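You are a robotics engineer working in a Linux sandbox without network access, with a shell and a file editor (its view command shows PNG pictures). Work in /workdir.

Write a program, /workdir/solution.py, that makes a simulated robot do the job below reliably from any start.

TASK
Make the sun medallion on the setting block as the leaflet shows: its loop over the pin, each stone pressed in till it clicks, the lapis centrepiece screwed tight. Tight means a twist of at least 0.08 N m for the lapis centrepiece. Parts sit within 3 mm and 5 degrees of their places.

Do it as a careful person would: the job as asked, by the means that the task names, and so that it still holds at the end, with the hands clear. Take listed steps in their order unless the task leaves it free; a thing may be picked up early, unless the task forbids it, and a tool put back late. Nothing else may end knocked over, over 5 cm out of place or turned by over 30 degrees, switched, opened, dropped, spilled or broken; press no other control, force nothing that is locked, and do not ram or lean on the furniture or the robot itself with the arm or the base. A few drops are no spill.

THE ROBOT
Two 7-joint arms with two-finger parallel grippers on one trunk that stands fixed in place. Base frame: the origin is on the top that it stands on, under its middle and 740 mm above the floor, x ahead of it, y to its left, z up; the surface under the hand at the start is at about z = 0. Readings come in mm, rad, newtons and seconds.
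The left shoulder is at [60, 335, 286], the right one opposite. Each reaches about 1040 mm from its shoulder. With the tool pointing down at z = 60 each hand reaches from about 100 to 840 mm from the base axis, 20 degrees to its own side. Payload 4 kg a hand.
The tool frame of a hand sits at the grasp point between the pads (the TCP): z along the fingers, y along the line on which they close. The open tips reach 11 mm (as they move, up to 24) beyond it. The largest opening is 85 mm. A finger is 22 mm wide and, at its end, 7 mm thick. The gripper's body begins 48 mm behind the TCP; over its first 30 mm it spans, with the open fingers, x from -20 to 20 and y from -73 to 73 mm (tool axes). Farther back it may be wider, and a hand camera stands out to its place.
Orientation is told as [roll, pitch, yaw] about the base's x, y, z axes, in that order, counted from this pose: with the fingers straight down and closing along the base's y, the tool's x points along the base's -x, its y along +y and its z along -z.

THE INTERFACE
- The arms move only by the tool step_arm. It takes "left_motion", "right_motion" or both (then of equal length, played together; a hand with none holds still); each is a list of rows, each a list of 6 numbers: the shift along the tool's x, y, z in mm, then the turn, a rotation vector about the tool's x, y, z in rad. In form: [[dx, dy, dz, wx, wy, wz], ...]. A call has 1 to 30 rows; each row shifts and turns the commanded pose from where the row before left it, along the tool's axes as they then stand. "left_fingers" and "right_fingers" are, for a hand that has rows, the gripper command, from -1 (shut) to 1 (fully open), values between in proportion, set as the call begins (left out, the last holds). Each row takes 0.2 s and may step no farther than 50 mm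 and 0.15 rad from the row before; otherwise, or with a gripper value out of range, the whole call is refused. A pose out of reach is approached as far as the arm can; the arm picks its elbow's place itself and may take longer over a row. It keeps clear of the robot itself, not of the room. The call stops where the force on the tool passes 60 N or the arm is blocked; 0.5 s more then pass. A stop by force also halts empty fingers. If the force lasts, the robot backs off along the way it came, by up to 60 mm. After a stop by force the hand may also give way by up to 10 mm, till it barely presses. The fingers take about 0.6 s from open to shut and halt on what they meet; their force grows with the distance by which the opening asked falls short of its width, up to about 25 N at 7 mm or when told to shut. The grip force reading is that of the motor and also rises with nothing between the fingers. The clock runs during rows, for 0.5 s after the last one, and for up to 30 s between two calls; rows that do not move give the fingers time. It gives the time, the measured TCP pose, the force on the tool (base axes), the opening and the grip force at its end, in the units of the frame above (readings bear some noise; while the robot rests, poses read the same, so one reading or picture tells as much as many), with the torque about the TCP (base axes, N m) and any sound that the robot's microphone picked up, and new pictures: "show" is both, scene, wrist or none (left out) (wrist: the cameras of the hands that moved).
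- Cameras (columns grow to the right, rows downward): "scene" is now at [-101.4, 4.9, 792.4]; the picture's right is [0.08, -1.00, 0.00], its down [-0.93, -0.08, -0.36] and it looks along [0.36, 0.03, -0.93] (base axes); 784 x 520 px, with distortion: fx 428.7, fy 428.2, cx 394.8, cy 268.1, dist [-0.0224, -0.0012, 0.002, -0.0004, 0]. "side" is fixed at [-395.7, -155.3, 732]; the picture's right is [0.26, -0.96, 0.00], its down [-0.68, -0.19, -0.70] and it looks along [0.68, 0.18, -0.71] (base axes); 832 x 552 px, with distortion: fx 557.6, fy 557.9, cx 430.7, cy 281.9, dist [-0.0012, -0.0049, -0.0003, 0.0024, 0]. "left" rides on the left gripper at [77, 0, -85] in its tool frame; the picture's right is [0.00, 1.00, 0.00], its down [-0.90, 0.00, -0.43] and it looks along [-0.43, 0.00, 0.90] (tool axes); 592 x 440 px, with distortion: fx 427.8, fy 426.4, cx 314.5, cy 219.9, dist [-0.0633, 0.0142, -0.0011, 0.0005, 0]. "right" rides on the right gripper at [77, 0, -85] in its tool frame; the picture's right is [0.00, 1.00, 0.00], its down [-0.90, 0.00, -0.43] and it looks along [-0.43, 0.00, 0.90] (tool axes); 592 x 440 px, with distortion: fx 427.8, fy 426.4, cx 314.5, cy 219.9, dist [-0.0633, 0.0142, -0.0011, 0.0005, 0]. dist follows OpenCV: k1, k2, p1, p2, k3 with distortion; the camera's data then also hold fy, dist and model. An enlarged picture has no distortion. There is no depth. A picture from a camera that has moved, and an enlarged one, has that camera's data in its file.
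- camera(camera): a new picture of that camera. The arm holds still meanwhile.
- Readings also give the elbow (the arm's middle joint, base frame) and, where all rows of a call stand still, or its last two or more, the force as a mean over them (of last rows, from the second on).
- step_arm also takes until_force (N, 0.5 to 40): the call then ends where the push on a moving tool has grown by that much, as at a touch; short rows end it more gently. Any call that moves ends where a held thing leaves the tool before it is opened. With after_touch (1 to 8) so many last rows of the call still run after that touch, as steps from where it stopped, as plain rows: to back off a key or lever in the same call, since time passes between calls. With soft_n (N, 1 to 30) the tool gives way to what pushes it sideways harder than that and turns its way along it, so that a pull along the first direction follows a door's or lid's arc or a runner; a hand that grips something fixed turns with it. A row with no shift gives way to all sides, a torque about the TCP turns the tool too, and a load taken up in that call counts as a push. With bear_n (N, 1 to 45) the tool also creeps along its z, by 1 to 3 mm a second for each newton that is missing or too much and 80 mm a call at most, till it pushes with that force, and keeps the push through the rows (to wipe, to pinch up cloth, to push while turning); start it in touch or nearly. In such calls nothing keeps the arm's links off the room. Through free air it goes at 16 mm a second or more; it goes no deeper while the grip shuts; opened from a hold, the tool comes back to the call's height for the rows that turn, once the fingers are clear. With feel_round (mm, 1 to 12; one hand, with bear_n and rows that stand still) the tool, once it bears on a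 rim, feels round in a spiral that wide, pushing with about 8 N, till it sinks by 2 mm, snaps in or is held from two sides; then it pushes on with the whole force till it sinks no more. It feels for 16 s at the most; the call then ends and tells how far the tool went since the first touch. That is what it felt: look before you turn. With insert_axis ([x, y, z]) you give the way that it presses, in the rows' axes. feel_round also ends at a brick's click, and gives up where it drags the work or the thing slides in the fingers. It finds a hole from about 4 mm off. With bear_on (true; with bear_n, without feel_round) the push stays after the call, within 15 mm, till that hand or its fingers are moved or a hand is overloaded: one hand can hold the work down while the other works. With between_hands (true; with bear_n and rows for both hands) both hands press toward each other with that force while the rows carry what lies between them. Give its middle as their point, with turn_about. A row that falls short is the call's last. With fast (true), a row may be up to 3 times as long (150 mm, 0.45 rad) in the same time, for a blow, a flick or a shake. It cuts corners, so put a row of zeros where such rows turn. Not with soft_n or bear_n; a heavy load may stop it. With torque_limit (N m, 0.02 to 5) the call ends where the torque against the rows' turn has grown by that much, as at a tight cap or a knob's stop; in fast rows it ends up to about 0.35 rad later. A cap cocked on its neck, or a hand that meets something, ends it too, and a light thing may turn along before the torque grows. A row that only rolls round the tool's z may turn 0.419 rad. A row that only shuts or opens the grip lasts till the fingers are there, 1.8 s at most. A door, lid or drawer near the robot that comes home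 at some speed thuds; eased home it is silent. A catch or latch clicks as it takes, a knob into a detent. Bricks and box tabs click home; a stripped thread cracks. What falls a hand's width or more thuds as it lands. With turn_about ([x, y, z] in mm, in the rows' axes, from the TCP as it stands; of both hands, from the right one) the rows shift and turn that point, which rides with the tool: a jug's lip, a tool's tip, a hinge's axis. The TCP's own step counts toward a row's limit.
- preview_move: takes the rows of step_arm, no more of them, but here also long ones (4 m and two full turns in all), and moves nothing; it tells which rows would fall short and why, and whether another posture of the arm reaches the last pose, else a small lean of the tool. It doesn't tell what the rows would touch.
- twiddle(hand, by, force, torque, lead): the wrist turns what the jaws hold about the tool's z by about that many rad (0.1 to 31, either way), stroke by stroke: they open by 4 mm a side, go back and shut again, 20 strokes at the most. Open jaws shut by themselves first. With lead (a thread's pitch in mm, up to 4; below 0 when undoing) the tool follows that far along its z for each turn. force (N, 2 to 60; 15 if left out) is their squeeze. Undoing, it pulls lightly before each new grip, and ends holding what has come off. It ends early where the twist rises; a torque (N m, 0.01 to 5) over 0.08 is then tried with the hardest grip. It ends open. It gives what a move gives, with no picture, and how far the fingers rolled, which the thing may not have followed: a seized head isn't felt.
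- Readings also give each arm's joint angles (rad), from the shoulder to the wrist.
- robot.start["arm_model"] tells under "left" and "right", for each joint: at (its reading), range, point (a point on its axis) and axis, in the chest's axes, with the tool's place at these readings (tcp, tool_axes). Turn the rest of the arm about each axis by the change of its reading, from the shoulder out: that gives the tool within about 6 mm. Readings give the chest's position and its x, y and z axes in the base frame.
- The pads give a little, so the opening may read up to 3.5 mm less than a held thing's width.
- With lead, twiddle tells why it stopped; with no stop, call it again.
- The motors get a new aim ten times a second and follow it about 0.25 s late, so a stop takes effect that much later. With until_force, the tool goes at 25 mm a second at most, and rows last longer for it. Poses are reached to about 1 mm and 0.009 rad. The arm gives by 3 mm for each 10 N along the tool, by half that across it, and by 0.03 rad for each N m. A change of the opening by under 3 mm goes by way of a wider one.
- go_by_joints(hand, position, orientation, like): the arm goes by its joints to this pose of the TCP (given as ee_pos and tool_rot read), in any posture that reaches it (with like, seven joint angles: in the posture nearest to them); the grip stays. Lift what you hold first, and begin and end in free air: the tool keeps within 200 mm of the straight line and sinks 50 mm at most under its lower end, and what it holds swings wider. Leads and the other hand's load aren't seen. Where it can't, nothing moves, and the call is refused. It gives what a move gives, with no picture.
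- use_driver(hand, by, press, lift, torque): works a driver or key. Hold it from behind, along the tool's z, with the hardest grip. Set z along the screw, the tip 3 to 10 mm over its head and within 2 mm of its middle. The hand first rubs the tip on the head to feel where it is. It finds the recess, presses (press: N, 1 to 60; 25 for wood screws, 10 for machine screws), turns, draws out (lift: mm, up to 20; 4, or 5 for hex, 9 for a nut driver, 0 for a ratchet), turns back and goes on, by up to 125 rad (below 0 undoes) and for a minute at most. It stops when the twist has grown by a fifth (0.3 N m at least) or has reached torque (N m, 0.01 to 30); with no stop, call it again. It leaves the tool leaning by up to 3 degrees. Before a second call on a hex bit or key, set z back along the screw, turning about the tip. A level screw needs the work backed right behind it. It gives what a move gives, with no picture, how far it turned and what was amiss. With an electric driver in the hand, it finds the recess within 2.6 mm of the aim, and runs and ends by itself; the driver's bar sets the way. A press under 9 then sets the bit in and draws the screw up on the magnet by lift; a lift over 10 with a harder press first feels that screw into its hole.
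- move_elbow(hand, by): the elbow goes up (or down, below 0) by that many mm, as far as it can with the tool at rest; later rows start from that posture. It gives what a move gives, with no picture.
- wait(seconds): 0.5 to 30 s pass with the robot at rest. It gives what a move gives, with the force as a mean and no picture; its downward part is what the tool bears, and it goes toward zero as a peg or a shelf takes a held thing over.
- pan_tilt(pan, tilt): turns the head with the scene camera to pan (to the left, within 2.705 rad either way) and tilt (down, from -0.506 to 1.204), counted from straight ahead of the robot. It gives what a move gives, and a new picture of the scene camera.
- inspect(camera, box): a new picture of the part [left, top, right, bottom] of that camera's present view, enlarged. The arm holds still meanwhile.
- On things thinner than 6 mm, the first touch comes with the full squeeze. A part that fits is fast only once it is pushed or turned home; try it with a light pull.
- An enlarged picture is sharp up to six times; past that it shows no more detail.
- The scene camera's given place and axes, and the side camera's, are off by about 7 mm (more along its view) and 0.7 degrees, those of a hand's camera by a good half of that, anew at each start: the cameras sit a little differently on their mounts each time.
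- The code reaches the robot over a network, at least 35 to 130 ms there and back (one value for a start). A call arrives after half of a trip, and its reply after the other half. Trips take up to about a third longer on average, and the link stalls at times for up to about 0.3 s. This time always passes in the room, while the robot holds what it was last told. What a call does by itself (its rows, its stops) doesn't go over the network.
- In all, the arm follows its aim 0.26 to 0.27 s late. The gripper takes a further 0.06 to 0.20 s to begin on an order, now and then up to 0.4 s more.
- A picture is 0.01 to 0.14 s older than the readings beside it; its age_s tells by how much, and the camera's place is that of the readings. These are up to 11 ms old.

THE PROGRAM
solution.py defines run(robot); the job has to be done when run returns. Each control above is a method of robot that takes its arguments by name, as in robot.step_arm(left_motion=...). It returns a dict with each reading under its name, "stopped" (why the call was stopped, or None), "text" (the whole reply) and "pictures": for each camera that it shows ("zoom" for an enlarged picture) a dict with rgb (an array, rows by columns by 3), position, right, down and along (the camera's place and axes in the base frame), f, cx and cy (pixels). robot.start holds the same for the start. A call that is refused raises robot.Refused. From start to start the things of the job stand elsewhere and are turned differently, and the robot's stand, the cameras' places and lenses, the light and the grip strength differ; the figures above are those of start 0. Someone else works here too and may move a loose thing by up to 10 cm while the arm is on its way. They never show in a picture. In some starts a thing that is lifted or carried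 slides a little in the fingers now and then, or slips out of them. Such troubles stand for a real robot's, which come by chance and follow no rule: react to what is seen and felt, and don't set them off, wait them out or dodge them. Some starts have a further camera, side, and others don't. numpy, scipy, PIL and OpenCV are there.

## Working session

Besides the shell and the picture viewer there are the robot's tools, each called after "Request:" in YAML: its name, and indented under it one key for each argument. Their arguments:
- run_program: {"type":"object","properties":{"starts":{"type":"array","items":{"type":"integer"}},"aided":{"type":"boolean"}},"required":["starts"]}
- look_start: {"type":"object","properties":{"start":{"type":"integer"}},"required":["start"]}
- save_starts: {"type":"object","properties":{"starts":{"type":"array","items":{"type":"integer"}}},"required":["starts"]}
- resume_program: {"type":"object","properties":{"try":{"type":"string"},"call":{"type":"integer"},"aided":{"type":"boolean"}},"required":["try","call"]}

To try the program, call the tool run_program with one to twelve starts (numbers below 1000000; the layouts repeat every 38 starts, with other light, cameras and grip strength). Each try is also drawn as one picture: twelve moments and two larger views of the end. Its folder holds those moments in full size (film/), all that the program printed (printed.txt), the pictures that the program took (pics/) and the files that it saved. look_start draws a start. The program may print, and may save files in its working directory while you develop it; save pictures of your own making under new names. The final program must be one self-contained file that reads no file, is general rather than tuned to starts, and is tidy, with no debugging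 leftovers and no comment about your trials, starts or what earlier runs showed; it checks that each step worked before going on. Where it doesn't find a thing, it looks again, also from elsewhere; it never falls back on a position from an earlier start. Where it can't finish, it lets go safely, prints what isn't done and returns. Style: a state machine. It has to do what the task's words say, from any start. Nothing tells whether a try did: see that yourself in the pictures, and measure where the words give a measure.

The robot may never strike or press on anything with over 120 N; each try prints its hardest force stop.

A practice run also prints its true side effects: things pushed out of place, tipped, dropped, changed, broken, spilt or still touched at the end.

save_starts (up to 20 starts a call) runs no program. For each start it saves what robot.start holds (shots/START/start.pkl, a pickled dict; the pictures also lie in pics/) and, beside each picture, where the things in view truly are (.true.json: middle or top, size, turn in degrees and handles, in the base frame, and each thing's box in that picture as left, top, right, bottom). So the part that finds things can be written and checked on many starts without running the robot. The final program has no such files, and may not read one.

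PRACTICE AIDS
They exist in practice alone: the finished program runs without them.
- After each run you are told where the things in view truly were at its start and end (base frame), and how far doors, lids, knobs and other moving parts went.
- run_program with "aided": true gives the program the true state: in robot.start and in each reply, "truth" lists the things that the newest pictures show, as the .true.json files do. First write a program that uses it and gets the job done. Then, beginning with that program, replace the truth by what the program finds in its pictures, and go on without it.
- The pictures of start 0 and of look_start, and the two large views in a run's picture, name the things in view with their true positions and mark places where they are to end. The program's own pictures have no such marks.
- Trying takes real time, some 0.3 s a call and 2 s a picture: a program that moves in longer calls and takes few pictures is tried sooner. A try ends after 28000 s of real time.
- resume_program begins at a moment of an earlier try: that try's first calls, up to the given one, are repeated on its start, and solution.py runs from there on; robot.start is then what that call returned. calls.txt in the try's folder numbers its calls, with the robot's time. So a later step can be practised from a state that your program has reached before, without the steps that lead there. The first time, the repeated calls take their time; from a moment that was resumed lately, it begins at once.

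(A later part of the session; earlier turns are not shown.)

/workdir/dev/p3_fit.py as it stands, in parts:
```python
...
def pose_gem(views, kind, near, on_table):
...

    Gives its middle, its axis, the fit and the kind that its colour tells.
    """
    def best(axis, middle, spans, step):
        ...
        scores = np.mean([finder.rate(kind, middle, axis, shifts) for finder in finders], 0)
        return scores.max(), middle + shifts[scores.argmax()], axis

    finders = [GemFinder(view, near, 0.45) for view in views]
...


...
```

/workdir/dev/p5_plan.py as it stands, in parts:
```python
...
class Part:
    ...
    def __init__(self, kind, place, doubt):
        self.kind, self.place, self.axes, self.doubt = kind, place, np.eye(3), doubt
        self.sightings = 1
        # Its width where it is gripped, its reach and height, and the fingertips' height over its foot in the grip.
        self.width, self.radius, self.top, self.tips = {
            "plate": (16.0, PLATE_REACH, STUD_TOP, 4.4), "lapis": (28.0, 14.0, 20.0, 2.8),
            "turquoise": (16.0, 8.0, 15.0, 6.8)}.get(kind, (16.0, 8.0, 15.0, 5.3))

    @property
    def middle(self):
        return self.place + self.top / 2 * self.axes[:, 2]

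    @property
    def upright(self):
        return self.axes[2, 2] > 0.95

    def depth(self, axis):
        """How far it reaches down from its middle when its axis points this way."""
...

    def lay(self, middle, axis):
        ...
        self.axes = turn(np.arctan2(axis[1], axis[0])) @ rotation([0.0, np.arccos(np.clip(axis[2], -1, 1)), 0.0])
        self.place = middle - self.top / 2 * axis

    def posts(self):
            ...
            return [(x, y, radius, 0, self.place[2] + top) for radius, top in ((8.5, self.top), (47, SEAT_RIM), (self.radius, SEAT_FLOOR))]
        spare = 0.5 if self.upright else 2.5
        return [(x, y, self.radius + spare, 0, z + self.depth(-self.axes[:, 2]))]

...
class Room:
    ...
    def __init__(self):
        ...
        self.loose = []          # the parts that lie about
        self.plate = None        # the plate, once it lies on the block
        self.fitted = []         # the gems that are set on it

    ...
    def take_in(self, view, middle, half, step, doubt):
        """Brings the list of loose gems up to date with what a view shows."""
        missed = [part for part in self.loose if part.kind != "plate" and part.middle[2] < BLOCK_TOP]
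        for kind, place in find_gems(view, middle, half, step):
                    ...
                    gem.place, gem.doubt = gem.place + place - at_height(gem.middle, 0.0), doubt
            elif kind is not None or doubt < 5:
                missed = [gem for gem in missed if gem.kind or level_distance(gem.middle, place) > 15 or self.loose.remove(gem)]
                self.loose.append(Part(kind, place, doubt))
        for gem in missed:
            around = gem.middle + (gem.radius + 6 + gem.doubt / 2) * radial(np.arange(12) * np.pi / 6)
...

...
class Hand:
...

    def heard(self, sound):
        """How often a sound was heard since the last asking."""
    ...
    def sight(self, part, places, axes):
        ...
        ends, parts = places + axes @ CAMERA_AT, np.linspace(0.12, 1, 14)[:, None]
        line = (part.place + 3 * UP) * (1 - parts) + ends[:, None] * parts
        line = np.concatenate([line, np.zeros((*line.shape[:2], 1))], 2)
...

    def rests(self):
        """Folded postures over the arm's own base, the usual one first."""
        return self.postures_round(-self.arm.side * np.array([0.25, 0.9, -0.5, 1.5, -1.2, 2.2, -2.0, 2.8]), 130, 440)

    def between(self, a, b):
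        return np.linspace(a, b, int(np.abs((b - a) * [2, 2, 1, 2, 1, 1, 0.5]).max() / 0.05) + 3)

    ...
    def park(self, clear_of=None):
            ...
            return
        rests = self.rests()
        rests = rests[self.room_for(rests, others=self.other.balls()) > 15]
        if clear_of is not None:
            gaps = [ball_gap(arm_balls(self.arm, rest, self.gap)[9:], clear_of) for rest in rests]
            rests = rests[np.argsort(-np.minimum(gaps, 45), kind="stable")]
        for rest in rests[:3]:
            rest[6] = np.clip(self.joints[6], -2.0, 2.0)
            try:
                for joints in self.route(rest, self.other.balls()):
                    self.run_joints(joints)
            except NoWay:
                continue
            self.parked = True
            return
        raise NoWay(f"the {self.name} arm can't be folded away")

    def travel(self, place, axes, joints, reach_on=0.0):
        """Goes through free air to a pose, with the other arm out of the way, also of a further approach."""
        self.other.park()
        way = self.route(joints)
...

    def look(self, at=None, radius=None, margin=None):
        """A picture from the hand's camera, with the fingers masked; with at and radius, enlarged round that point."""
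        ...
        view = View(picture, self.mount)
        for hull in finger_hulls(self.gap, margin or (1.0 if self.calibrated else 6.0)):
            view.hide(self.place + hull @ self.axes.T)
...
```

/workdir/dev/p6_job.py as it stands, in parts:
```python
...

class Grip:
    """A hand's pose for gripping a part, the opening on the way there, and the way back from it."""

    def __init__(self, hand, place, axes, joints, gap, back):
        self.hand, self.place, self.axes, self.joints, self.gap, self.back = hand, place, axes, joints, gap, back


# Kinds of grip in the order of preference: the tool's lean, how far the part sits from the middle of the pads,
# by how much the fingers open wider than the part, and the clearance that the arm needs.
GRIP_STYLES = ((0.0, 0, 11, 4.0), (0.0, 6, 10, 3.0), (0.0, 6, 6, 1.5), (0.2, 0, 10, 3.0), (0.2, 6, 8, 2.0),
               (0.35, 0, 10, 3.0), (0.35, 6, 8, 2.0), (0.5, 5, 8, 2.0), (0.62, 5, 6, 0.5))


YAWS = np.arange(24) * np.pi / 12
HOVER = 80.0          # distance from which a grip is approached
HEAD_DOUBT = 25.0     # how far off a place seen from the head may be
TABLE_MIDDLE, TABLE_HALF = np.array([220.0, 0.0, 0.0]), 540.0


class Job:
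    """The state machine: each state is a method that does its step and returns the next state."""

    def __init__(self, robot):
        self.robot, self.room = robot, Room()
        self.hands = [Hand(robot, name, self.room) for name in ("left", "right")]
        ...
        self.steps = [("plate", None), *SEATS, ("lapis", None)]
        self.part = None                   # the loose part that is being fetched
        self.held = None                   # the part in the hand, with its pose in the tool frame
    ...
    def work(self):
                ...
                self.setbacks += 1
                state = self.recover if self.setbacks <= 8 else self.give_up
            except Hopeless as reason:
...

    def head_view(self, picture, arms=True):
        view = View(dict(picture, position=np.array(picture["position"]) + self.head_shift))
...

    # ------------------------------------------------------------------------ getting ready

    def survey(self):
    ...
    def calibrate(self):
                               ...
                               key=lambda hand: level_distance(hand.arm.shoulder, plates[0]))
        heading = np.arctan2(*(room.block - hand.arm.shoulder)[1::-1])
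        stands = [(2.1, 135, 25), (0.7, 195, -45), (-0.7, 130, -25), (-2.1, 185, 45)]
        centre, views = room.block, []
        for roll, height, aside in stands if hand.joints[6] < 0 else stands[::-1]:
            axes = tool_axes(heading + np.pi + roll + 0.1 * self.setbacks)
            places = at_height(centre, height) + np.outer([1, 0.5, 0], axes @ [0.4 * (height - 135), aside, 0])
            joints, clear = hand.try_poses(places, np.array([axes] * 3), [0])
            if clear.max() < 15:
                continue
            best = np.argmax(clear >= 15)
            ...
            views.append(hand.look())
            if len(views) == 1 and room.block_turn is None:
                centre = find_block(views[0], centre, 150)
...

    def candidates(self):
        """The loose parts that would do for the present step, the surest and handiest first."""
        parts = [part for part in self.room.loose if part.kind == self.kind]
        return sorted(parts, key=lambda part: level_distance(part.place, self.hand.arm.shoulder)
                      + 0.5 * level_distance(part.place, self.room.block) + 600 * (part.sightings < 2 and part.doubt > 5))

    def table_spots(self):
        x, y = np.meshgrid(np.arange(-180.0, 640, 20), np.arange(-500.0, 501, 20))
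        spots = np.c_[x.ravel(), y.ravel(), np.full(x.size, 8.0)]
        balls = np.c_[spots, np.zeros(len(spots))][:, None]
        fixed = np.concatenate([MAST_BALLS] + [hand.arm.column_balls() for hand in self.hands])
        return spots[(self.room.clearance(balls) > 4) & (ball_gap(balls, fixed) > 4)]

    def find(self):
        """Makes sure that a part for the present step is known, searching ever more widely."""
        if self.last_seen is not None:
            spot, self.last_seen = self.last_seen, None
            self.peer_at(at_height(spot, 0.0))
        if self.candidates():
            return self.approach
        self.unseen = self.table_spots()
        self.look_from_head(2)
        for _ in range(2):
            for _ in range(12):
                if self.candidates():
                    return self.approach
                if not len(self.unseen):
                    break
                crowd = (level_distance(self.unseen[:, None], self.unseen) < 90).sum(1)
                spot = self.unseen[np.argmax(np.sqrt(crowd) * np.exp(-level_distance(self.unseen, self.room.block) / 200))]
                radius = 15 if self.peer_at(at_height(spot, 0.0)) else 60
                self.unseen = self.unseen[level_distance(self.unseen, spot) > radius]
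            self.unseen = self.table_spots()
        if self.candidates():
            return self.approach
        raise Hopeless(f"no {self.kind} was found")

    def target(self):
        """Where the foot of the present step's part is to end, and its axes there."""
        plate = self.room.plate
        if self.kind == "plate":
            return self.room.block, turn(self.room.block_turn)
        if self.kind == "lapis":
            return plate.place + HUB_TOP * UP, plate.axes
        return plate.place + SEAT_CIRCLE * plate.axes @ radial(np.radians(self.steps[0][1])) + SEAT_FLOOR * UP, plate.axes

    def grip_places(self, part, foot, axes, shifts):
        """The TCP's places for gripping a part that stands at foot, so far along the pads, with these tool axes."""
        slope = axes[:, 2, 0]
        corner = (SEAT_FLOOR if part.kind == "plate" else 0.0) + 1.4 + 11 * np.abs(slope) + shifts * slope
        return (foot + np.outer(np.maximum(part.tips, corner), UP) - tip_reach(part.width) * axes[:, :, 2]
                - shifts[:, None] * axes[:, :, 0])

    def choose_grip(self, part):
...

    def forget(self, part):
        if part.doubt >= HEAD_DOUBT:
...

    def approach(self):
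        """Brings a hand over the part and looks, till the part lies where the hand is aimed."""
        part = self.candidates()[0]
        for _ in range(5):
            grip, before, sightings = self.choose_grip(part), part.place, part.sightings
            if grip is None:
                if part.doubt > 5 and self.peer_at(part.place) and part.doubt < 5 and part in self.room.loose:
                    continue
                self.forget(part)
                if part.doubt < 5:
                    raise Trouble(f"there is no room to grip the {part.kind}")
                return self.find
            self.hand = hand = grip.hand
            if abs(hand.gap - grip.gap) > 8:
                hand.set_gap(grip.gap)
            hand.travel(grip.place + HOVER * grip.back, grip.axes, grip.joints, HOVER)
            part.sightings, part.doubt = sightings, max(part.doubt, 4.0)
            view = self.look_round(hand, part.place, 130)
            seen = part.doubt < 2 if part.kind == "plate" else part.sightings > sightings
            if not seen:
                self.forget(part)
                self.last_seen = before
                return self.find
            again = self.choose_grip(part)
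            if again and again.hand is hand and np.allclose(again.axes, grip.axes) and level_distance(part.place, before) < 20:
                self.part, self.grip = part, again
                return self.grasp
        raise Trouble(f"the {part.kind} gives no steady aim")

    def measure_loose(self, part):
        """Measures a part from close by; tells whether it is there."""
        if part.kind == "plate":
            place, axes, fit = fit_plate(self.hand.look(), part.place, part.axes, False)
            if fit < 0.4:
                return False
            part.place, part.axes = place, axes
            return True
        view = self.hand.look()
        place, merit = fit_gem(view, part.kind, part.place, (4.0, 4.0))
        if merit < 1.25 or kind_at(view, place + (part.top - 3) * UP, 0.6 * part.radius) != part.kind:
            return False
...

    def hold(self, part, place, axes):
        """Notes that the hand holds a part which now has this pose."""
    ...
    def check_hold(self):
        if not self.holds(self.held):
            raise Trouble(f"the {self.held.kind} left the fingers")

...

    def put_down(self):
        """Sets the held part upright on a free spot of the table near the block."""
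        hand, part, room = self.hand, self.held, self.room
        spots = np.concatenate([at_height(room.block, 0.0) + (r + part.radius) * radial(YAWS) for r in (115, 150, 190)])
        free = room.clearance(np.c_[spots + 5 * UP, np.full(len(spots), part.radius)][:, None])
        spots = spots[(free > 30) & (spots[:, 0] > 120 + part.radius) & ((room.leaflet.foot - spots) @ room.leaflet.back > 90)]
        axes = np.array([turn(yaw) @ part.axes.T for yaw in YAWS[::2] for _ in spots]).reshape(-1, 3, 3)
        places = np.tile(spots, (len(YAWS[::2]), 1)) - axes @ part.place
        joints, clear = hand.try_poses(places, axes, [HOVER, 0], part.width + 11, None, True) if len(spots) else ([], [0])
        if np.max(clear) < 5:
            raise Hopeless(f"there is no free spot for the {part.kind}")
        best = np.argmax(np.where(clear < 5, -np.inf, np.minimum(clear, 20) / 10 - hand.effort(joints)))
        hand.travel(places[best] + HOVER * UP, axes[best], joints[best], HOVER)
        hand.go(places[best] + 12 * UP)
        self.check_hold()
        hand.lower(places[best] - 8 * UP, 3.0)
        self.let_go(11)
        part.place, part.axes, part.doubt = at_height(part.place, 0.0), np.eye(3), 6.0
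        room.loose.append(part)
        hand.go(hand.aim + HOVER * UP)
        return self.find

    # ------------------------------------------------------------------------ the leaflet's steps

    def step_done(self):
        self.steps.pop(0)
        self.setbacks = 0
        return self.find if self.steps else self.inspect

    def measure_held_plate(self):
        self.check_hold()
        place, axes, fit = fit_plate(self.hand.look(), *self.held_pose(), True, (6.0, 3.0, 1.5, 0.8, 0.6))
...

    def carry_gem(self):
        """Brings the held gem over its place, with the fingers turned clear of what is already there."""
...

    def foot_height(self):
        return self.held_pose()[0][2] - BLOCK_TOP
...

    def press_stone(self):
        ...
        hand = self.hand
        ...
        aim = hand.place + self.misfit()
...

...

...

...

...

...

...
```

```bash
cd /workdir && python3 - <<'EOF'
def sub(p,a,b,n=1):
    assert p.count(a)>=1,a
    return p.replace(a,b) if n==0 else p.replace(a,b,n)
def cut(p,a,b,new):
    i=p.index(a);j=p.index(b,i);return p[:i]+new+p[j:]
# ---- p3
p=open('dev/p3_fit.py').read()
p=sub(p,"        return scores.max(), middle + shifts[scores.argmax()], axis\n","        return scores.max() + 0.06 * (axis[2] > 0.99), middle + shifts[scores.argmax()], axis\n")
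p=sub(p,"    Gives its middle, its axis, the fit and the kind that its colour tells.\n","    Gives its middle, its axis, the fit and the kind that its colour tells. In doubt it is taken to stand upright.\n")
open('dev/p3_fit.py','w').write(p)
# ---- p5
p=open('dev/p5_plan.py').read()
p=sub(p,"        self.sightings = 1\n","        self.sightings = 1\n        self.examined = False   # whether it was seen from close by\n        self.tipped = False     # whether it may lie otherwise than upright\n")
p=cut(p,"    @property\n    def upright","    def depth","")
p=sub(p,"        self.place = middle - self.top / 2 * axis\n","        self.place, self.tipped = middle - self.top / 2 * axis, axis[2] < 0.97\n")
p=sub(p,"spare = 0.5 if self.upright else 2.5","spare = 2.5 if self.tipped else 0.5")
p=sub(p,"        self.plate = None  ","        self.outlines = []       # places where something of a gem's size showed no gem's colour\n        self.plate = None  ")
p=sub(p,'''            elif kind is not None or doubt < 5:
                missed = [gem for gem in missed if gem.kind or level_distance(gem.middle, place) > 15 or self.loose.remove(gem)]
                self.loose.append(Part(kind, place, doubt))
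''','''            elif kind is not None:
                self.loose.append(Part(kind, place, doubt))
            elif doubt < 5:
                self.outlines.append(place)
''')
p=sub(p,"part.kind != \"plate\" and part.middle[2] < BLOCK_TOP]","part.kind != \"plate\" and not part.on_block]")
p=sub(p,"    def depth(self","    @property\n    def on_block(self):\n        return self.middle[2] > BLOCK_TOP\n\n    def depth(self")
p=sub(p,"        line = (part.place + 3 * UP) * (1 - parts)","        line = (part.middle - 4 * UP) * (1 - parts)")
p=cut(p,"    def rests(self):","    def between",'''    def rests(self):
        """Folded postures over the arm's own base, the usual one first, and postures with the hand behind the base."""
        folded = self.postures_round(-self.arm.side * np.array([0.25, 0.9, -0.5, 1.5, -1.2, 2.2, -2.0, 2.8]), 130, 440)
        return np.r_[folded, self.postures_round(-self.arm.side * np.array([2.7, -2.7, -2.3]), 240, 440)]

''')
p=cut(p,"        rests = self.rests()\n","    def travel",'''        rests = self.rests()
        rests = rests[self.room_for(rests, others=self.other.balls()) > 10]
        if clear_of is not None:
            gaps = np.array([ball_gap(arm_balls(self.arm, rest, self.gap)[9:], clear_of) for rest in rests])
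            order = np.argsort(-np.minimum(gaps, 45), kind="stable")
            rests = rests[order[gaps[order] > ball_gap(self.balls()[9:], clear_of) + 3]]
        for rest in rests[:3]:
            rest[6] = np.clip(self.joints[6], -2.0, 2.0)
            try:
                for joints in self.route(rest, self.other.balls()):
                    self.run_joints(joints)
            except NoWay:
                continue
            self.parked = True
            return
        if not self.parked or ball_gap(self.balls()[9:], clear_of) < -12:
            raise NoWay(f"the {self.name} arm can't be folded away")

''')
p=sub(p,"def look(self, at=None, radius=None, margin=None):","def look(self, at=None, radius=None):")
p=sub(p,"margin or (1.0 if self.calibrated else 6.0)","1.0 if self.calibrated else 6.0")
open('dev/p5_plan.py','w').write(p)
# ---- p6
p=open('dev/p6_job.py').read()
p=cut(p,"class Grip:","class Job:",'''class Grip:
    """A hand's pose for gripping a part, the opening on the way there, and the way back from it."""

    def __init__(self, hand, place, axes, joints, gap, back):
        self.hand, self.place, self.axes, self.joints, self.gap, self.back = hand, place, axes, joints, gap, back


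# Kinds of grip in the order of preference: the tool's lean, how far the part sits from the middle of the pads,
# by how much the fingers open wider than the part, and the clearance that the arm needs.
GRIP_STYLES = ((0.0, 0, 11, 4.0), (0.0, 6, 10, 3.0), (0.0, 6, 6, 1.5), (0.2, 0, 10, 3.0), (0.2, 6, 8, 2.0),
               (0.35, 0, 10, 3.0), (0.35, 6, 8, 2.0), (0.5, 5, 8, 2.0), (0.62, 5, 6, 0.5))
LEAST_ROOM = -2.0     # the clearance at which a grip is still tried, gently, where there is no better one
MOST_LEAN = (-0.6, 1.15)   # how far the tool can lean near the table, with its camera down and up

YAWS = np.arange(24) * np.pi / 12
HOVER = 80.0          # distance from which a grip is approached
HEAD_DOUBT = 25.0     # how far off a place seen from the head may be
TABLE_MIDDLE, TABLE_HALF = np.array([220.0, 0.0, 0.0]), 540.0

# Where a hand looks at the block from: its roll, its height and how far it stands aside.
STANDS = ((2.1, 135, 25), (0.7, 195, -45), (-0.7, 130, -25), (-2.1, 185, 45))


''')
p=cut(p,"        self.part = None   ","    @property\n    def kind",'''        self.part, self.grip = None, None  # the loose part that is being fetched, and how
        self.held = None                   # the part in the hand, with its pose in the tool frame
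        self.last_seen = None              # where a part that went missing last was
        self.dropped_at = None             # where a part last left the fingers
        self.head_shift = np.zeros(3)      # correction of the head camera's place
        self.phantoms = []                 # what was taken for a part and a closer look didn't confirm
        self.unseen = np.zeros((0, 3))     # spots of the table that the present search hasn't seen
        self.unclicked = 0                 # how many of the stones in their cups aren't fast
        self.turned = 0.0                  # how far the lapis has been turned on the stud
        self.setbacks, self.grasps = 0, 0  # in the present step

''')
p=sub(p,"self.setbacks <= 8","self.setbacks <= 12")
p=sub(p,"def head_view(self, picture, arms=True):","def head_view(self, picture):")
p=sub(p,'''    # ------------------------------------------------------------------------ getting ready
''','''    def look_at_block(self, centre, roll, height, aside):
        """A picture of the block from one side with the hand at work; None if it can't get there."""
        hand = self.hand
        axes = tool_axes(np.arctan2(*(hand.arm.shoulder - centre)[1::-1]) + roll + 0.1 * self.setbacks)
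        places = at_height(centre, height) + np.outer([1, 0.5, 0], axes @ [0.4 * (height - 135), aside, 0])
        joints, clear = hand.try_poses(places, np.array([axes] * 3), [0])
        if clear.max() < 15:
            return None
        best = np.argmax(clear >= 15)
        hand.travel(places[best], axes, joints[best])
        hand.settle()
        return hand.look()

    # ------------------------------------------------------------------------ getting ready
''')
p=cut(p,"        heading = np.arctan2(*(room.block - hand.arm.shoulder)","            if len(views) == 1",'''        centre, views = room.block, []
        for stand in STANDS if hand.joints[6] < 0 else STANDS[::-1]:
            view = self.look_at_block(centre, *stand)
            if view is None:
                continue
            views.append(view)
''')
p=cut(p,"    def candidates(self):","    def table_spots",'''    def candidates(self):
        """The loose parts that would do for the present step: one on the block, else the surest and handiest first."""
        parts = [part for part in self.room.loose if part.kind == self.kind]
        return sorted(parts, key=lambda part: level_distance(part.place, self.hand.arm.shoulder) - 5000 * part.on_block
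                      + 0.5 * level_distance(part.place, self.room.block) + 600 * (part.sightings < 2 and part.doubt > 5))

    def has_candidate(self, guess):
        """Whether a part for the present step is known; with guess, also something that may be one with its metal side up."""
        room = self.room
        if self.candidates() or not guess or self.kind == "plate":
            return bool(self.candidates())
        places = room.outlines + [part.place for part in room.loose if part.kind == "howlite" and not part.examined]
        places = [place for place in places if not any(kind is None and level_distance(place, spot) < 10 for kind, spot in self.phantoms)]
        if places:
            place = min(places, key=lambda place: level_distance(place, room.block if self.dropped_at is None else self.dropped_at))
            self.phantoms.append((None, place))
            room.loose = [part for part in room.loose if part.kind != "howlite" or level_distance(part.place, place) > 15]
            room.loose.append(Part(self.kind, place, 6.0))
            room.loose[-1].tipped = True
        return bool(places)

''')
p=cut(p,"    def find(self):","    def target",'''    def find(self):
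        """Makes sure that a part for the present step is known, searching ever more widely."""
        dropped = self.dropped_at is not None
        if self.last_seen is not None:
            spot, self.last_seen = self.last_seen, None
            if dropped and level_distance(spot, self.room.block) < BLOCK_RADIUS + 60 and self.search_block():
                return self.take_stray
            self.peer_at(at_height(spot, 0.0))
        if self.has_candidate(False):
            return self.approach
        self.unseen = self.table_spots()
        self.look_from_head(2)
        for guess in (dropped, True):
            for _ in range(14):
                if self.has_candidate(guess):
                    return self.approach
                if not len(self.unseen):
                    break
                crowd = (level_distance(self.unseen[:, None], self.unseen) < 90).sum(1)
                spot = self.unseen[np.argmax(np.sqrt(crowd) * np.exp(-level_distance(self.unseen, self.room.block) / 200))]
                radius = 15 if self.peer_at(at_height(spot, 0.0)) else 60
                self.unseen = self.unseen[level_distance(self.unseen, spot) > radius]
            if self.search_block():
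                return self.take_stray
            self.unseen = self.table_spots()
        raise Hopeless(f"no {self.kind} was found")

    def search_block(self):
        """Looks for a part that fell onto the block; tells whether there is one."""
        return False

    def take_stray(self):
        """Deals with a part that fell onto the block: it is pressed home if it fell into its cup, else fetched."""
        part = self.candidates()[0]
        if part.kind not in ("plate", "lapis") and not part.tipped and np.linalg.norm(part.place - self.target()[0]) < 3.5:
            self.room.loose.remove(part)
            return self.stone_set(part, False)
        return self.approach

''')
p=cut(p,"    def grip_places(self","    def forget",'''    def grip_places(self, part, middle, axes, shifts):
        """The TCP's places for gripping a part whose middle is there, so far along the pads, with these tool axes."""
        bottom = middle[2] - part.depth(part.axes[:, 2])
        floor = bottom + SEAT_FLOOR * (part.kind == "plate")
        if part.on_block and self.room.plate is not None:
            among_cups = level_distance(middle, self.room.block) < PLATE_RADIUS + 14
            floor = max(floor, BLOCK_TOP + (SEAT_RIM if among_cups else SEAT_FLOOR))
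        slope = axes[:, 2, 0]
        tips = np.maximum(0 if part.tipped else bottom + part.tips, floor + 1.4 + 11 * np.abs(slope) + shifts * slope)
        return at_height(middle, 0.0) + np.outer(tips, UP) - tip_reach(part.width) * axes[:, :, 2] - shifts[:, None] * axes[:, :, 0]

    def ways_to_grip(self, part):
        """Yields sets of grips (yaw, lean, shift), each with its spare opening and needed clearance, the best set first."""
        x, y, z = part.axes[:, 2]
        yaws = YAWS if abs(z) > 0.97 else np.arctan2(y, x) + np.array([np.pi, 0.0, -np.pi / 2, np.pi / 2])[:2 if abs(z) > 0.3 else 4]
        if part.tipped:
            # With its crown toward the camera and near the pads' far edge, leaning the tool will stand it up.
            for lean, spare, need in ((-0.15, 11, 4.0), (0.0, 8, 2.0)):
                yield [(yaw, lean, -4) for yaw in (yaws if abs(z) > 0.97 else yaws[:1])], spare, need
        for lean, shift, spare, need in GRIP_STYLES:
            finer = np.r_[yaws, yaws + np.pi / 24] if lean and len(yaws) > 4 else yaws
            if not (part.kind == "plate" and shift):
                yield [(yaw, side, end) for side in {lean, -lean} for end in {shift, -shift} for yaw in finer], spare, need

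    def choose_grip(self, part):
        """The best way to grip a part: upright where there is room, else leaning; None if there is none."""
        flat = part.kind == "plate"
        goal, goal_axes = self.target()
        sets_it = [flat or self.ways_to_set(hand, [0, 0, tip_reach(part.width) + part.tips])[3].max() > LEAST_ROOM
                   for hand in self.hands]
        tight = [(LEAST_ROOM, None)]
        for ways, spare, need in self.ways_to_grip(part):
            axes, shifts = np.array([tool_axes(*way[:2]) for way in ways]), np.array(ways)[:, 2]
            places, gap, options = self.grip_places(part, part.middle, axes, shifts), part.width + spare, []
            back = np.tile(UP, (len(axes), 1)) if flat else -axes[:, :, 2]
            low = places[:, 2] + 24 * axes[:, 2, 2] + shifts * axes[:, 2, 0] < part.middle[2] + (-0.5 if part.tipped else 2.0)
            for hand, handy in zip(self.hands, sets_it):
                joints, room = hand.try_poses(places, axes, [HOVER, 50, 25, 0], gap, part, flat)
                sight = np.minimum(*[hand.sight(part, places + lift * back, axes) for lift in (HOVER, 24)])
                stays = np.abs(axes - hand.aim_axes).max((1, 2)) < 0.02
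                worth = (np.minimum(room, 9) / 3 + np.minimum(sight, 12) / 4 - hand.effort(joints)
                         - 2.5 * hand.parked + 1.5 * stays + 8 * handy)
                if flat and part.doubt < 5:
                    carried = goal_axes @ part.axes.T @ axes
                    ends, end_room = hand.try_poses(self.grip_places(part, goal + part.top / 2 * UP, carried, shifts), carried,
                                                    [30, 0], gap, part, True)
                    worth += (axes[:, :, 0] @ part.axes[:, 0]) / 2 - 4 * np.clip(0.45 - hand.arm.slack(ends), 0, None)
                    room = np.minimum(room, end_room)
                for i in np.flatnonzero((room > LEAST_ROOM) & (sight > 0) & low):
                    grip = Grip(hand, places[i], axes[i], joints[i], gap, back[i])
                    if room[i] > need:
                        options.append((worth[i], grip))
                    tight.append((room[i] + 0.7 * stays[i], grip))
            if options:
                return max(options, key=lambda option: option[0])[1]
        return max(tight, key=lambda option: option[0])[1]

''')
p=cut(p,"    def approach(self):","    def hold(self",'''    def approach(self):
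        """Brings a hand over the part and looks, till the part lies where the hand is aimed."""
        part = self.candidates()[0]
        for _ in range(5):
            grip, before, sightings = self.choose_grip(part), part.middle, part.sightings
            if grip is None:
                if part.doubt > 5 and self.peer_at(part.place) and part.doubt < 5 and part in self.room.loose:
                    continue
                self.forget(part)
                if part.doubt < 5:
                    raise Trouble(f"there is no room to grip the {part.kind}")
                return self.find
            self.hand = hand = grip.hand
            if abs(hand.gap - grip.gap) > 8:
                hand.set_gap(grip.gap)
            hand.travel(grip.place + HOVER * grip.back, grip.axes, grip.joints, HOVER)
            if not part.on_block:
                part.doubt = max(part.doubt, 4.0)
                self.look_round(hand, part.middle, 130)
                if not (part.doubt < 2 if part.kind == "plate" else part.sightings > sightings):
                    self.forget(part)
                    self.last_seen = before
                    return self.find
            again = self.choose_grip(part)
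            if again and again.hand is hand and np.allclose(again.axes, grip.axes) and level_distance(part.middle, before) < 20:
                self.part, self.grip = part, again
                return self.grasp
        raise Trouble(f"the {part.kind} gives no steady aim")

    def examine(self, part):
        """Measures a part from close by; tells whether it is there."""
        if part.kind == "plate":
            place, axes, fit = fit_plate(self.hand.look(), part.place, part.axes, part.on_block)
            if fit > 0.4:
                part.place, part.axes = place, axes
            return fit > 0.4
        view = self.hand.look(part.middle, part.radius + 16)
        if part.on_block:
            axis, kind = part.axes[:, 2], part.kind
            middle, fit = fit_gem(view, kind, part.middle, (4.0, 4.0), axis=axis)
        else:
            self.room.hide_in(view)
            middle, axis, fit, kind = pose_gem([view], part.kind, part.middle, True)
        if fit < GEM_FIT:
            return False
        if kind != part.kind and axis[2] > 0.97:
            self.room.loose.append(Part(kind, at_height(middle, 0.0), 4.0))
            self.room.loose[-1].examined = True
            return False
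        part.lay(middle, axis)
        part.examined = True
        return True

    def grasp(self):
        """Goes down to the part, looks once more from just above it, grips it and lifts it."""
        hand, part, grip = self.hand, self.part, self.grip
        self.grasps += 1
        if self.grasps > 12:
            raise Hopeless(f"the {part.kind} can't be brought to its place")
        above = (max(part.top, part.width) + 4) * grip.back
        hand.go(grip.place + above, gap=grip.gap, rest=2)
        middle, axis = part.middle, part.axes[:, 2]
        if not self.examine(part):
            self.forget(part)
            self.last_seen = middle
            raise Trouble(f"the {part.kind} isn't where it was")
        if part.axes[:, 2] @ axis < 0.96:
            hand.go(grip.place + HOVER * grip.back)
            return self.approach
        place = grip.place + part.middle - middle
        if level_distance(place, grip.place) > 1.5:
            hand.go(place + above)
        if hand.lower(place, 4.0) and hand.place[2] > place[2] + 2:
            raise Trouble(f"the fingers met something on the way to the {part.kind}")
        hand.set_gap(0.0)
        self.room.loose.remove(part)
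        if not (hand.holding if part.tipped else abs(hand.gap - part.width + 0.5) < 2.5):
            self.last_seen = part.middle
            hand.set_gap(grip.gap)
            raise Trouble(f"the fingers didn't close on the {part.kind}")
        self.hold(part, part.place, part.axes)
        away = np.zeros(3)
        if part.kind == "plate":
            away = 10 * radial(np.arctan2(*(part.place - self.room.block)[1::-1]))
            hand.go(place + 24 * grip.back, step=8.0)
        hand.go(place + HOVER * grip.back + away, step=14.0)
        self.check_hold()
        if part.kind == "plate":
            return self.lay_plate
        return self.put_down if part.tipped or abs(grip.axes[2, 0]) > 0.05 else self.carry_gem

''')
p=sub(p,"        if not self.holds(self.held):\n            raise","        if not self.hand.holding:\n            raise")
p=cut(p,"    def put_down(self):","    # ------------------------------------------------------------------------ the leaflet's steps",'''    def put_down(self):
        """Sets the held part on a free spot of the table near the block, as nearly upright as the tool can lean."""
        hand, part, room = self.hand, self.held, self.room
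        spots = np.concatenate([at_height(room.block, 0.0) + (r + part.radius) * radial(YAWS) for r in (115, 150, 190, 240)])
        free = room.clearance(np.c_[spots + 5 * UP, np.full(len(spots), part.radius)][:, None])
        spots = spots[(free > 30) & (spots[:, 0] > 120 + part.radius) & ((room.leaflet.foot - spots) @ room.leaflet.back > 90)]
        # The other hand should be able to take over there.
        shared = np.array([250 < level_distance(spot, hand.other.arm.shoulder) < 640 for spot in spots])
        x, y, z = part.axes[:, 2]
        needed = 0.0 if abs(y) > 0.7 else wrap(np.arctan2(x, -z) - 1) + 1
        for lean in np.clip(needed, *MOST_LEAN) * np.array([1.0, 0.87, 0.74] if part.tipped and len(spots) else [1.0] * bool(len(spots))):
            axes = np.array([tool_axes(yaw, lean) for yaw in YAWS[::2] for _ in spots])
            places = np.tile(spots, (len(YAWS[::2]), 1)) + part.depth(axes[0] @ part.axes[:, 2]) * UP - axes @ part.middle
            joints, clear = hand.try_poses(places, axes, [HOVER, 0], part.width + 11, None, True)
            if clear.max() > 3:
                break
        else:
            raise Hopeless(f"there is no free spot for the {part.kind}")
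        worth = np.minimum(clear, 20) / 10 - hand.effort(joints) + 2 * np.tile(shared, len(YAWS[::2]))
        best = np.argmax(np.where(clear > 3, worth, -np.inf))
        hand.travel(places[best] + HOVER * UP, axes[best], joints[best], 0.0 if lean else HOVER)
        hand.go(places[best] + 12 * UP)
        self.check_hold()
        hand.lower(places[best] - 8 * UP, 3.0)
        self.let_go(11)
        part.place, part.axes, part.doubt = at_height(part.middle, 0.0), np.eye(3), 6.0
        room.loose.append(part)
        hand.go(hand.aim + HOVER * UP)
        return self.find

''')
p=cut(p,"    def step_done(self):","    def measure_held_plate",'''    def step_done(self):
        self.steps.pop(0)
        self.setbacks, self.grasps = 0, 0
        return self.press_home

''')
p=cut(p,"    def carry_gem(self):","    def foot_height",'''    def ways_to_set(self, hand, foot):
        """Tool poses that set the present gem with its foot so in the tool frame: places, axes, postures over them, clearances."""
        lapis = self.kind == "lapis"
        goal = self.target()[0] + lapis * (THREAD_START - HUB_TOP) * UP
        axes = np.array([tool_axes(yaw) for yaw in YAWS]) if lapis else self.seat_axes(goal)
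        places, lift = goal - axes @ foot, BLOCK_TOP + STUD_TOP + 14 - goal[2]
        return places + lift * UP, axes, *hand.try_poses(places, axes, [lift, 0], 34 if lapis else 22, self.room.plate)

    def carry_gem(self):
        """Brings the held gem over its place, with the fingers turned clear of what is already there."""
        hand, lapis = self.hand, self.held.kind == "lapis"
        places, axes, joints, clear = self.ways_to_set(hand, self.held.place)
        if clear.max() <= LEAST_ROOM:
            return self.put_down
        # For the lapis the wrist's roll must have room for the strokes.
        worth = -np.abs(joints[:, 6] + hand.arm.side) if lapis else np.minimum(clear, 5) - hand.effort(joints) / 2
        best = np.argmax(np.where(clear > LEAST_ROOM, worth, -np.inf))
        hand.travel(places[best], axes[best], joints[best], 30.0)
        self.check_hold()
        return self.start_thread if lapis else self.press_stone

    def misfit(self, height=None):
        """Looks at the held gem and its place in one picture; gives the level shift that brings it there.

        A height tells how far over the block its foot is known to stand.
        """
        hand, gem = self.hand, self.held
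        self.check_hold()
        view = hand.look()
        if not self.measure_medallion(view):
            raise Trouble("the plate isn't seen in its place")
        view.clear[:] = 255
        foot = self.held_pose()[0] if height is None else at_height(self.held_pose()[0], BLOCK_TOP + height)
        middle, _ = fit_gem(view, gem.kind, foot + gem.top / 2 * UP, (6.0, 0.8), hand.axes.T[:2])
        self.hold(gem, middle - gem.top / 2 * UP, np.eye(3))
        return at_height(self.target()[0] - middle, 0.0)

''')
p=cut(p,"    def press_stone(self):","    def start_thread",'''    def press_stone(self):
        """Lines the stone up with its cup and presses it in till it clicks."""
        hand = self.hand
        hand.go(self.over_target(SEAT_RIM + 5), step=8.0, rest=2)
        aim = hand.place + self.misfit()
        hand.heard("snap")
        for _ in range(4):
            if level_distance(aim, hand.aim) > 0.7:
                hand.go(at_height(aim, self.over_target(SEAT_RIM + 3)[2]), rest=1)
            hand.lower(at_height(aim, self.over_target(SEAT_FLOOR - 6)[2]), 6.0)
            self.check_hold()
            in_cup = self.foot_height() < SEAT_RIM - 2
            if in_cup and "snap" not in hand.sounds:
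                hand.lower(hand.aim - 9 * UP, 14.0)
            if in_cup or "snap" in hand.sounds:
                break
            aim = aim + self.misfit(SEAT_RIM)
            hand.go(hand.aim + 5 * UP)
        else:
            raise Trouble(f"the {self.kind} doesn't go into its cup")
        stone = self.let_go(6)
        hand.go(hand.aim + 32 * UP, step=11.0)
        return self.stone_set(stone, hand.heard("snap") > 0)

    def stone_set(self, stone, clicked):
        stone.place, stone.axes, stone.step = self.target()[0], np.eye(3), self.steps[0]
        self.room.fitted.append(stone)
        self.unclicked += not clicked
        return self.step_done()

    def press_on(self, gem, force):
        """Presses on a gem of the medallion with the shut fingertips; gives how far it stood above its place."""
        axes = self.seat_axes(gem.place)
        place = gem.place + (gem.top + tip_reach(0)) * UP
        for hand in (self.hand, self.hand.other):
            joints, clear = hand.try_poses(np.tile(place, (len(axes), 1)), axes, [20, 0], 0.0, gem)
            if clear.max() > LEAST_ROOM:
                break
        else:
            raise Trouble(f"no hand can press on the {gem.kind}")
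        best = np.argmax(np.minimum(clear, 5) - hand.effort(joints) / 2)
        self.hand = hand
        hand.set_gap(0.0)
        hand.travel(place + 20 * UP, axes[best], joints[best], 20.0)
        hand.lower(place - 8 * UP, 3.0)
        proud = hand.place[2] - place[2]
        if force and "snap" not in hand.sounds:
            hand.lower(hand.aim - 16 * UP, force)
        hand.go(place + 30 * UP, step=11.0)
        return proud

    def press_home(self):
        """Presses on the stones, the last one first, while one of them hasn't clicked or was heard to come loose."""
        stones = [gem for gem in self.room.fitted if gem.kind != "lapis"]
        self.unclicked += sum(hand.heard("pop") for hand in self.hands)
        for force in (12.0, 22.0):
            for stone in sorted(stones, key=lambda stone: level_distance(stone.place, stones[-1].place)):
                if self.unclicked > 0:
                    self.press_on(stone, force)
                    self.unclicked -= self.hand.heard("snap")
        if self.unclicked > 0:
            self.unclicked = 0
            print("A stone gives no click.")
            return self.inspect
        return self.find if self.steps else self.inspect

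''')
p=cut(p,"    def start_thread(self):","    def withdraw",'''    def start_thread(self):
        """Sets the lapis on the stud and gives it a first turn."""
        hand = self.hand
        hand.go(self.over_target(STUD_TOP + 5), step=8.0, rest=2)
        aim = hand.place + self.misfit()
        for _ in range(5):
            hand.go(at_height(aim, self.over_target(STUD_TOP + 3)[2]), rest=1)
            hand.lower(at_height(aim, self.over_target(HUB_TOP)[2]), 4.0)
            shift = self.misfit()
            if np.linalg.norm(shift) < 0.9:
                break
            aim = aim + shift
            hand.go(hand.aim + 4 * UP)
        else:
            raise Trouble("the lapis doesn't go onto the stud")
        hand.go(hand.aim - 0.7 * UP)
        lapis = self.release()
        lapis.place, lapis.axes, lapis.step = self.target()[0], np.eye(3), self.steps[0]
        self.room.fitted.append(lapis)
        self.turned = 0.0
        self.twiddle(2 * np.pi, 1.0)
        return self.tighten

    def twiddle(self, by, lead):
        """Turns the lapis stroke by stroke; tells whether it came to take the torque."""
        hand = self.hand
        reply = self.robot.twiddle(hand=hand.name, by=by, force=20.0, torque=TIGHT_TORQUE, lead=lead)
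        hand.read(reply)
        hand.aim, hand.aim_axes = hand.place, hand.axes
        self.turned += reply["fingers rolled"]
        return bool(hand.stopped) and "torque asked" in hand.stopped

    def tighten(self):
        """Screws the lapis down till it takes the torque, with the fingertips above the stones, and feels that it is down."""
        hand, lapis = self.hand, self.room.fitted[-1]
        for _ in range(3):
            hand.move(at_height(lapis.place, BLOCK_TOP + SEAT_FLOOR + 16.5 + tip_reach(28)), rest=2)
            if self.twiddle(20.0, 0.2):
                hand.go(hand.aim + 45 * UP, step=11.0)
                print("proud", self.press_on(lapis, 0.0), self.turned)
                return self.step_done()
        raise Hopeless("the lapis doesn't come tight")

    def inspect(self):
        """Looks the medallion over; a gem that isn't in its place is done again."""
        room = self.room
        self.hand.set_gap(FULL_GAP)
        plate_seen, missing = False, room.fitted
        for stand in STANDS if self.hand.joints[6] < 0 else STANDS[::-1]:
            view = self.look_at_block(room.block, *stand) if missing or not plate_seen else None
            if view is not None:
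                plate_seen |= self.measure_medallion(view)
                missing = [gem for gem in missing if kind_at(view, gem.place + (gem.top - 3) * UP, 4.0) != gem.kind]
        if not plate_seen:
            raise Hopeless("the plate isn't seen in its place")
        if missing:
            self.steps[:0] = [gem.step for gem in missing]
            room.fitted = [gem for gem in room.fitted if gem not in missing]
            self.last_seen = self.dropped_at = room.block
            raise Trouble(f"a {missing[0].kind} isn't seen in its place")
        if self.steps:
            return self.find
        print("The medallion is finished.")
        return self.withdraw

''')
p=cut(p,"        if not self.steps:\n            return self.withdraw","def run(robot)",'''        if self.steps and self.kind == "lapis" and len(self.room.fitted) > len(SEATS):
            return self.tighten
        if self.held is not None:
            hand.set_gap(0.0)
            if not hand.holding:
                self.last_seen = self.dropped_at = self.release().middle
                self.room.outlines = []
                hand.read(self.robot.wait(seconds=2.0))
        self.rise()
        return self.press_home if self.held is None else self.put_down

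    def give_up(self):
        """Sets down what is held, gets the hands clear and tells what isn't done."""
        try:
            self.rise()
            if self.held is not None and self.hand.holding:
                self.put_down()
        except (Trouble, Hopeless, self.robot.Refused):
            if self.held is not None:
                self.hand.move(at_height(self.hand.aim, 15.0), step=6.0, until_force=3.0)
                self.let_go(11)
            self.rise()
        print("Not done: " + (", ".join(kind for kind, _ in self.steps) or "the last check"))
        return self.withdraw


''')
p=sub(p,"TABLE_MIDDLE, TABLE_HALF =","GEM_FIT = 0.35        # the least fit at which a gem is taken to be there\nTABLE_MIDDLE, TABLE_HALF =")
open('dev/p6_job.py','w').write(p)
p=open('dev/p5_plan.py').read()
p=sub(p,"    def heard(self","    @property\n    def holding(self):\n        \"\"\"Whether the fingers, told to shut, have something between them.\"\"\"\n        return self.gap > 4\n\n    def heard(self")
p=sub(p,"        self.sightings = 1\n","        self.sightings = 1\n        self.step = None        # the leaflet's step in which it was set\n")
open('dev/p5_plan.py','w').write(p)
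s=open('dev/spy.py').read()
s=s.replace("set_upright press_home'","press_home search_block take_stray'").replace("fit_gem kind_at'","fit_gem pose_gem kind_at'").replace("'choose_grip misfit foot_height'","'choose_grip misfit foot_height press_on'")
open('dev/spy.py','w').write(s)
s=open('t17.py').read()
s=s.replace("h.gap=g.gap\n","h.gap=h.robot.st[h.name+'_finger_gap']=g.gap\n").replace("                    job.carry_gem()","                    out+='P'*(job.carry_gem().__name__=='put_down')")
open('t17.py','w').write(s)
EOF
python3 t17.py 2>&1 | cut -c1-200
```

```text
Traceback (most recent call last):
  File "/workdir/t17.py", line 20, in <module>
    job=setup(s);room=job.room;out='';t0=time.time()
  File "/workdir/t17.py", line 12, in setup
    off+=[p[:2]-t['centre'][:2] for k,p in G if t['name'].startswith(k) and level_distance(p,t['centre'])<45]
                                                ~~~~~~~~~~~~~~~~~~~~^^^
TypeError: startswith first arg must be str or a tuple of str, not NoneType
```

```bash
cd /workdir && sed -i "s/if t\['name'\].startswith(k) and/if k and t['name'].startswith(k) and/" t17.py && python3 t17.py 2>&1 | cut -c1-200 | grep -E "<|NONE|P|l[2-9][0-9]|r[2-9][0-9]|Trace|Error|line"; python3 mk.py dev; cat t10.py | head -30
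```

```text
0  r l l l l20[-111.  -10.] l l11[ 154. -279.] l l r 5.3s
19  r r r r r l l20[ 294. -105.] l l l 1.4s
20  l11[265. 461.] l l r rs r l lP l r 1.3s
34  r11[263. 375.] r r r r r r r r29[215. 207.] r 13.5s
import mk,time
from sol import *
from lib0 import start,truth
from mont import mont
np.set_printoptions(precision=1,suppress=True)
ims=[]
for s in range(40):
    d=start(s);T=truth(s);t0=time.time()
    v=View(d['pictures']['scene'])
    for h in('left','right'):
        b=arm_balls(Arm(d,h),d[h+'_joint angles'],85);b[:,3]+=10;v.hide_balls(b)
    b=mast_balls(d['head pan, tilt'][0]);b[:,3]+=6;v.hide_balls(b)
    L=find_leaflet(v);tl=[t for t in T if t['name']=='leaflet'][0];f=np.radians(tl['yaw']+90)
    out=f"{s} leaf "+('NONE' if L is None else f"{(L.foot-(np.array(tl['centre'])*[1,1,0]-radial(f)*96.5))[:2]} {np.degrees(L.facing-f):.1f}")
    B=find_block(v,np.array([300,0.]),420);out+=f' blk {B[:2] if B is not None else None} d{(L.foot-B)@L.back:.0f}'
    v.hide(L.corners(6))
    P=find_plate(v,np.array([250,0.]),520);tp=T[0]
    out+=' plate '+('NONE' if P is None else f"{(P[0]-tp['centre'])[:2]} {np.degrees(wrap(P[1]-np.radians(tp['yaw']+90))):.0f} {P[2]:.3f}")
    v.hide(np.r_[B+radial(np.arange(16)*np.pi/8)*73,at_height(B,0)+radial(np.arange(16)*np.pi/8)*60])
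    G=find_gems(v,np.array([200,0.]),560,1.5);miss=[];used=set()
    for t in T[1:-1]:
        m=[i for i,(k,p) in enumerate(G) if t['name'].startswith(k) and level_distance(p,t['centre'])<32]
        if m: used|=set(m)
        else: miss.append((t['name'][:4],t['centre'][:2],int(v.sees(v.project(np.array(t['centre']))))))
    print(out,'miss',miss,'extra',[(k[:4],p[:2].round().tolist()) for i,(k,p) in enumerate(G) if i not in used],f'{time.time()-t0:.1f}s')
    if s in(0,6,17,35):
        im=v.rgb[:,:,::-1].copy();im[v.clear==0,2]=255;ims.append(im)
mont(ims,'v/c.png',2,1300)
```

```bash
cd /workdir && cat > t29.py <<'EOF'
from t17 import *
import collections,sol
old={};exec(open('dev_bak1/p1_head.py').read()+open('dev_bak1/p2_vision.py').read(),old)
C=collections.Counter()
for s in range(38):
    job=setup(s);d=start(s);T=truth(s)
    for h in job.hands: h.read(d)
    v=job.head_view(d['pictures']['scene'])
    for name,f in(('old',old['find_gems']),('new',find_gems)):
        G=[g for g in f(v,np.array([220,0.]),540,1.5) if g[0]];used=set()
        for t in T[1:-1]:
            m=[i for i,(k,p) in enumerate(G) if t['name'].startswith(k) and level_distance(p,t['centre'])<32];used|=set(m)
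            C[name,t['name'][:4],'hit']+=bool(m)
        for i,(k,p) in enumerate(G):
            if i not in used: C[name,k[:4],'extra']+=1
for k in sorted(C,key=lambda k:k[::-1]): print(k,C[k],end='; ')
EOF
python3 t29.py; python3 mk.py dev
```

```text
('new', 'amet', 'extra') 2; ('old', 'amet', 'extra') 2; ('new', 'carn', 'extra') 2; ('old', 'carn', 'extra') 2; ('new', 'howl', 'extra') 12; ('old', 'howl', 'extra') 14; ('new', 'lapi', 'extra') 1; ('old', 'lapi', 'extra') 1; ('new', 'turq', 'extra') 2; ('old', 'turq', 'extra') 2; ('new', 'amet', 'hit') 73; ('old', 'amet', 'hit') 73; ('new', 'carn', 'hit') 74; ('old', 'carn', 'hit') 74; ('new', 'howl', 'hit') 73; ('old', 'howl', 'hit') 73; ('new', 'lapi', 'hit') 36; ('old', 'lapi', 'hit') 36; ('new', 'turq', 'hit') 73; ('old', 'turq', 'hit') 73; 
```

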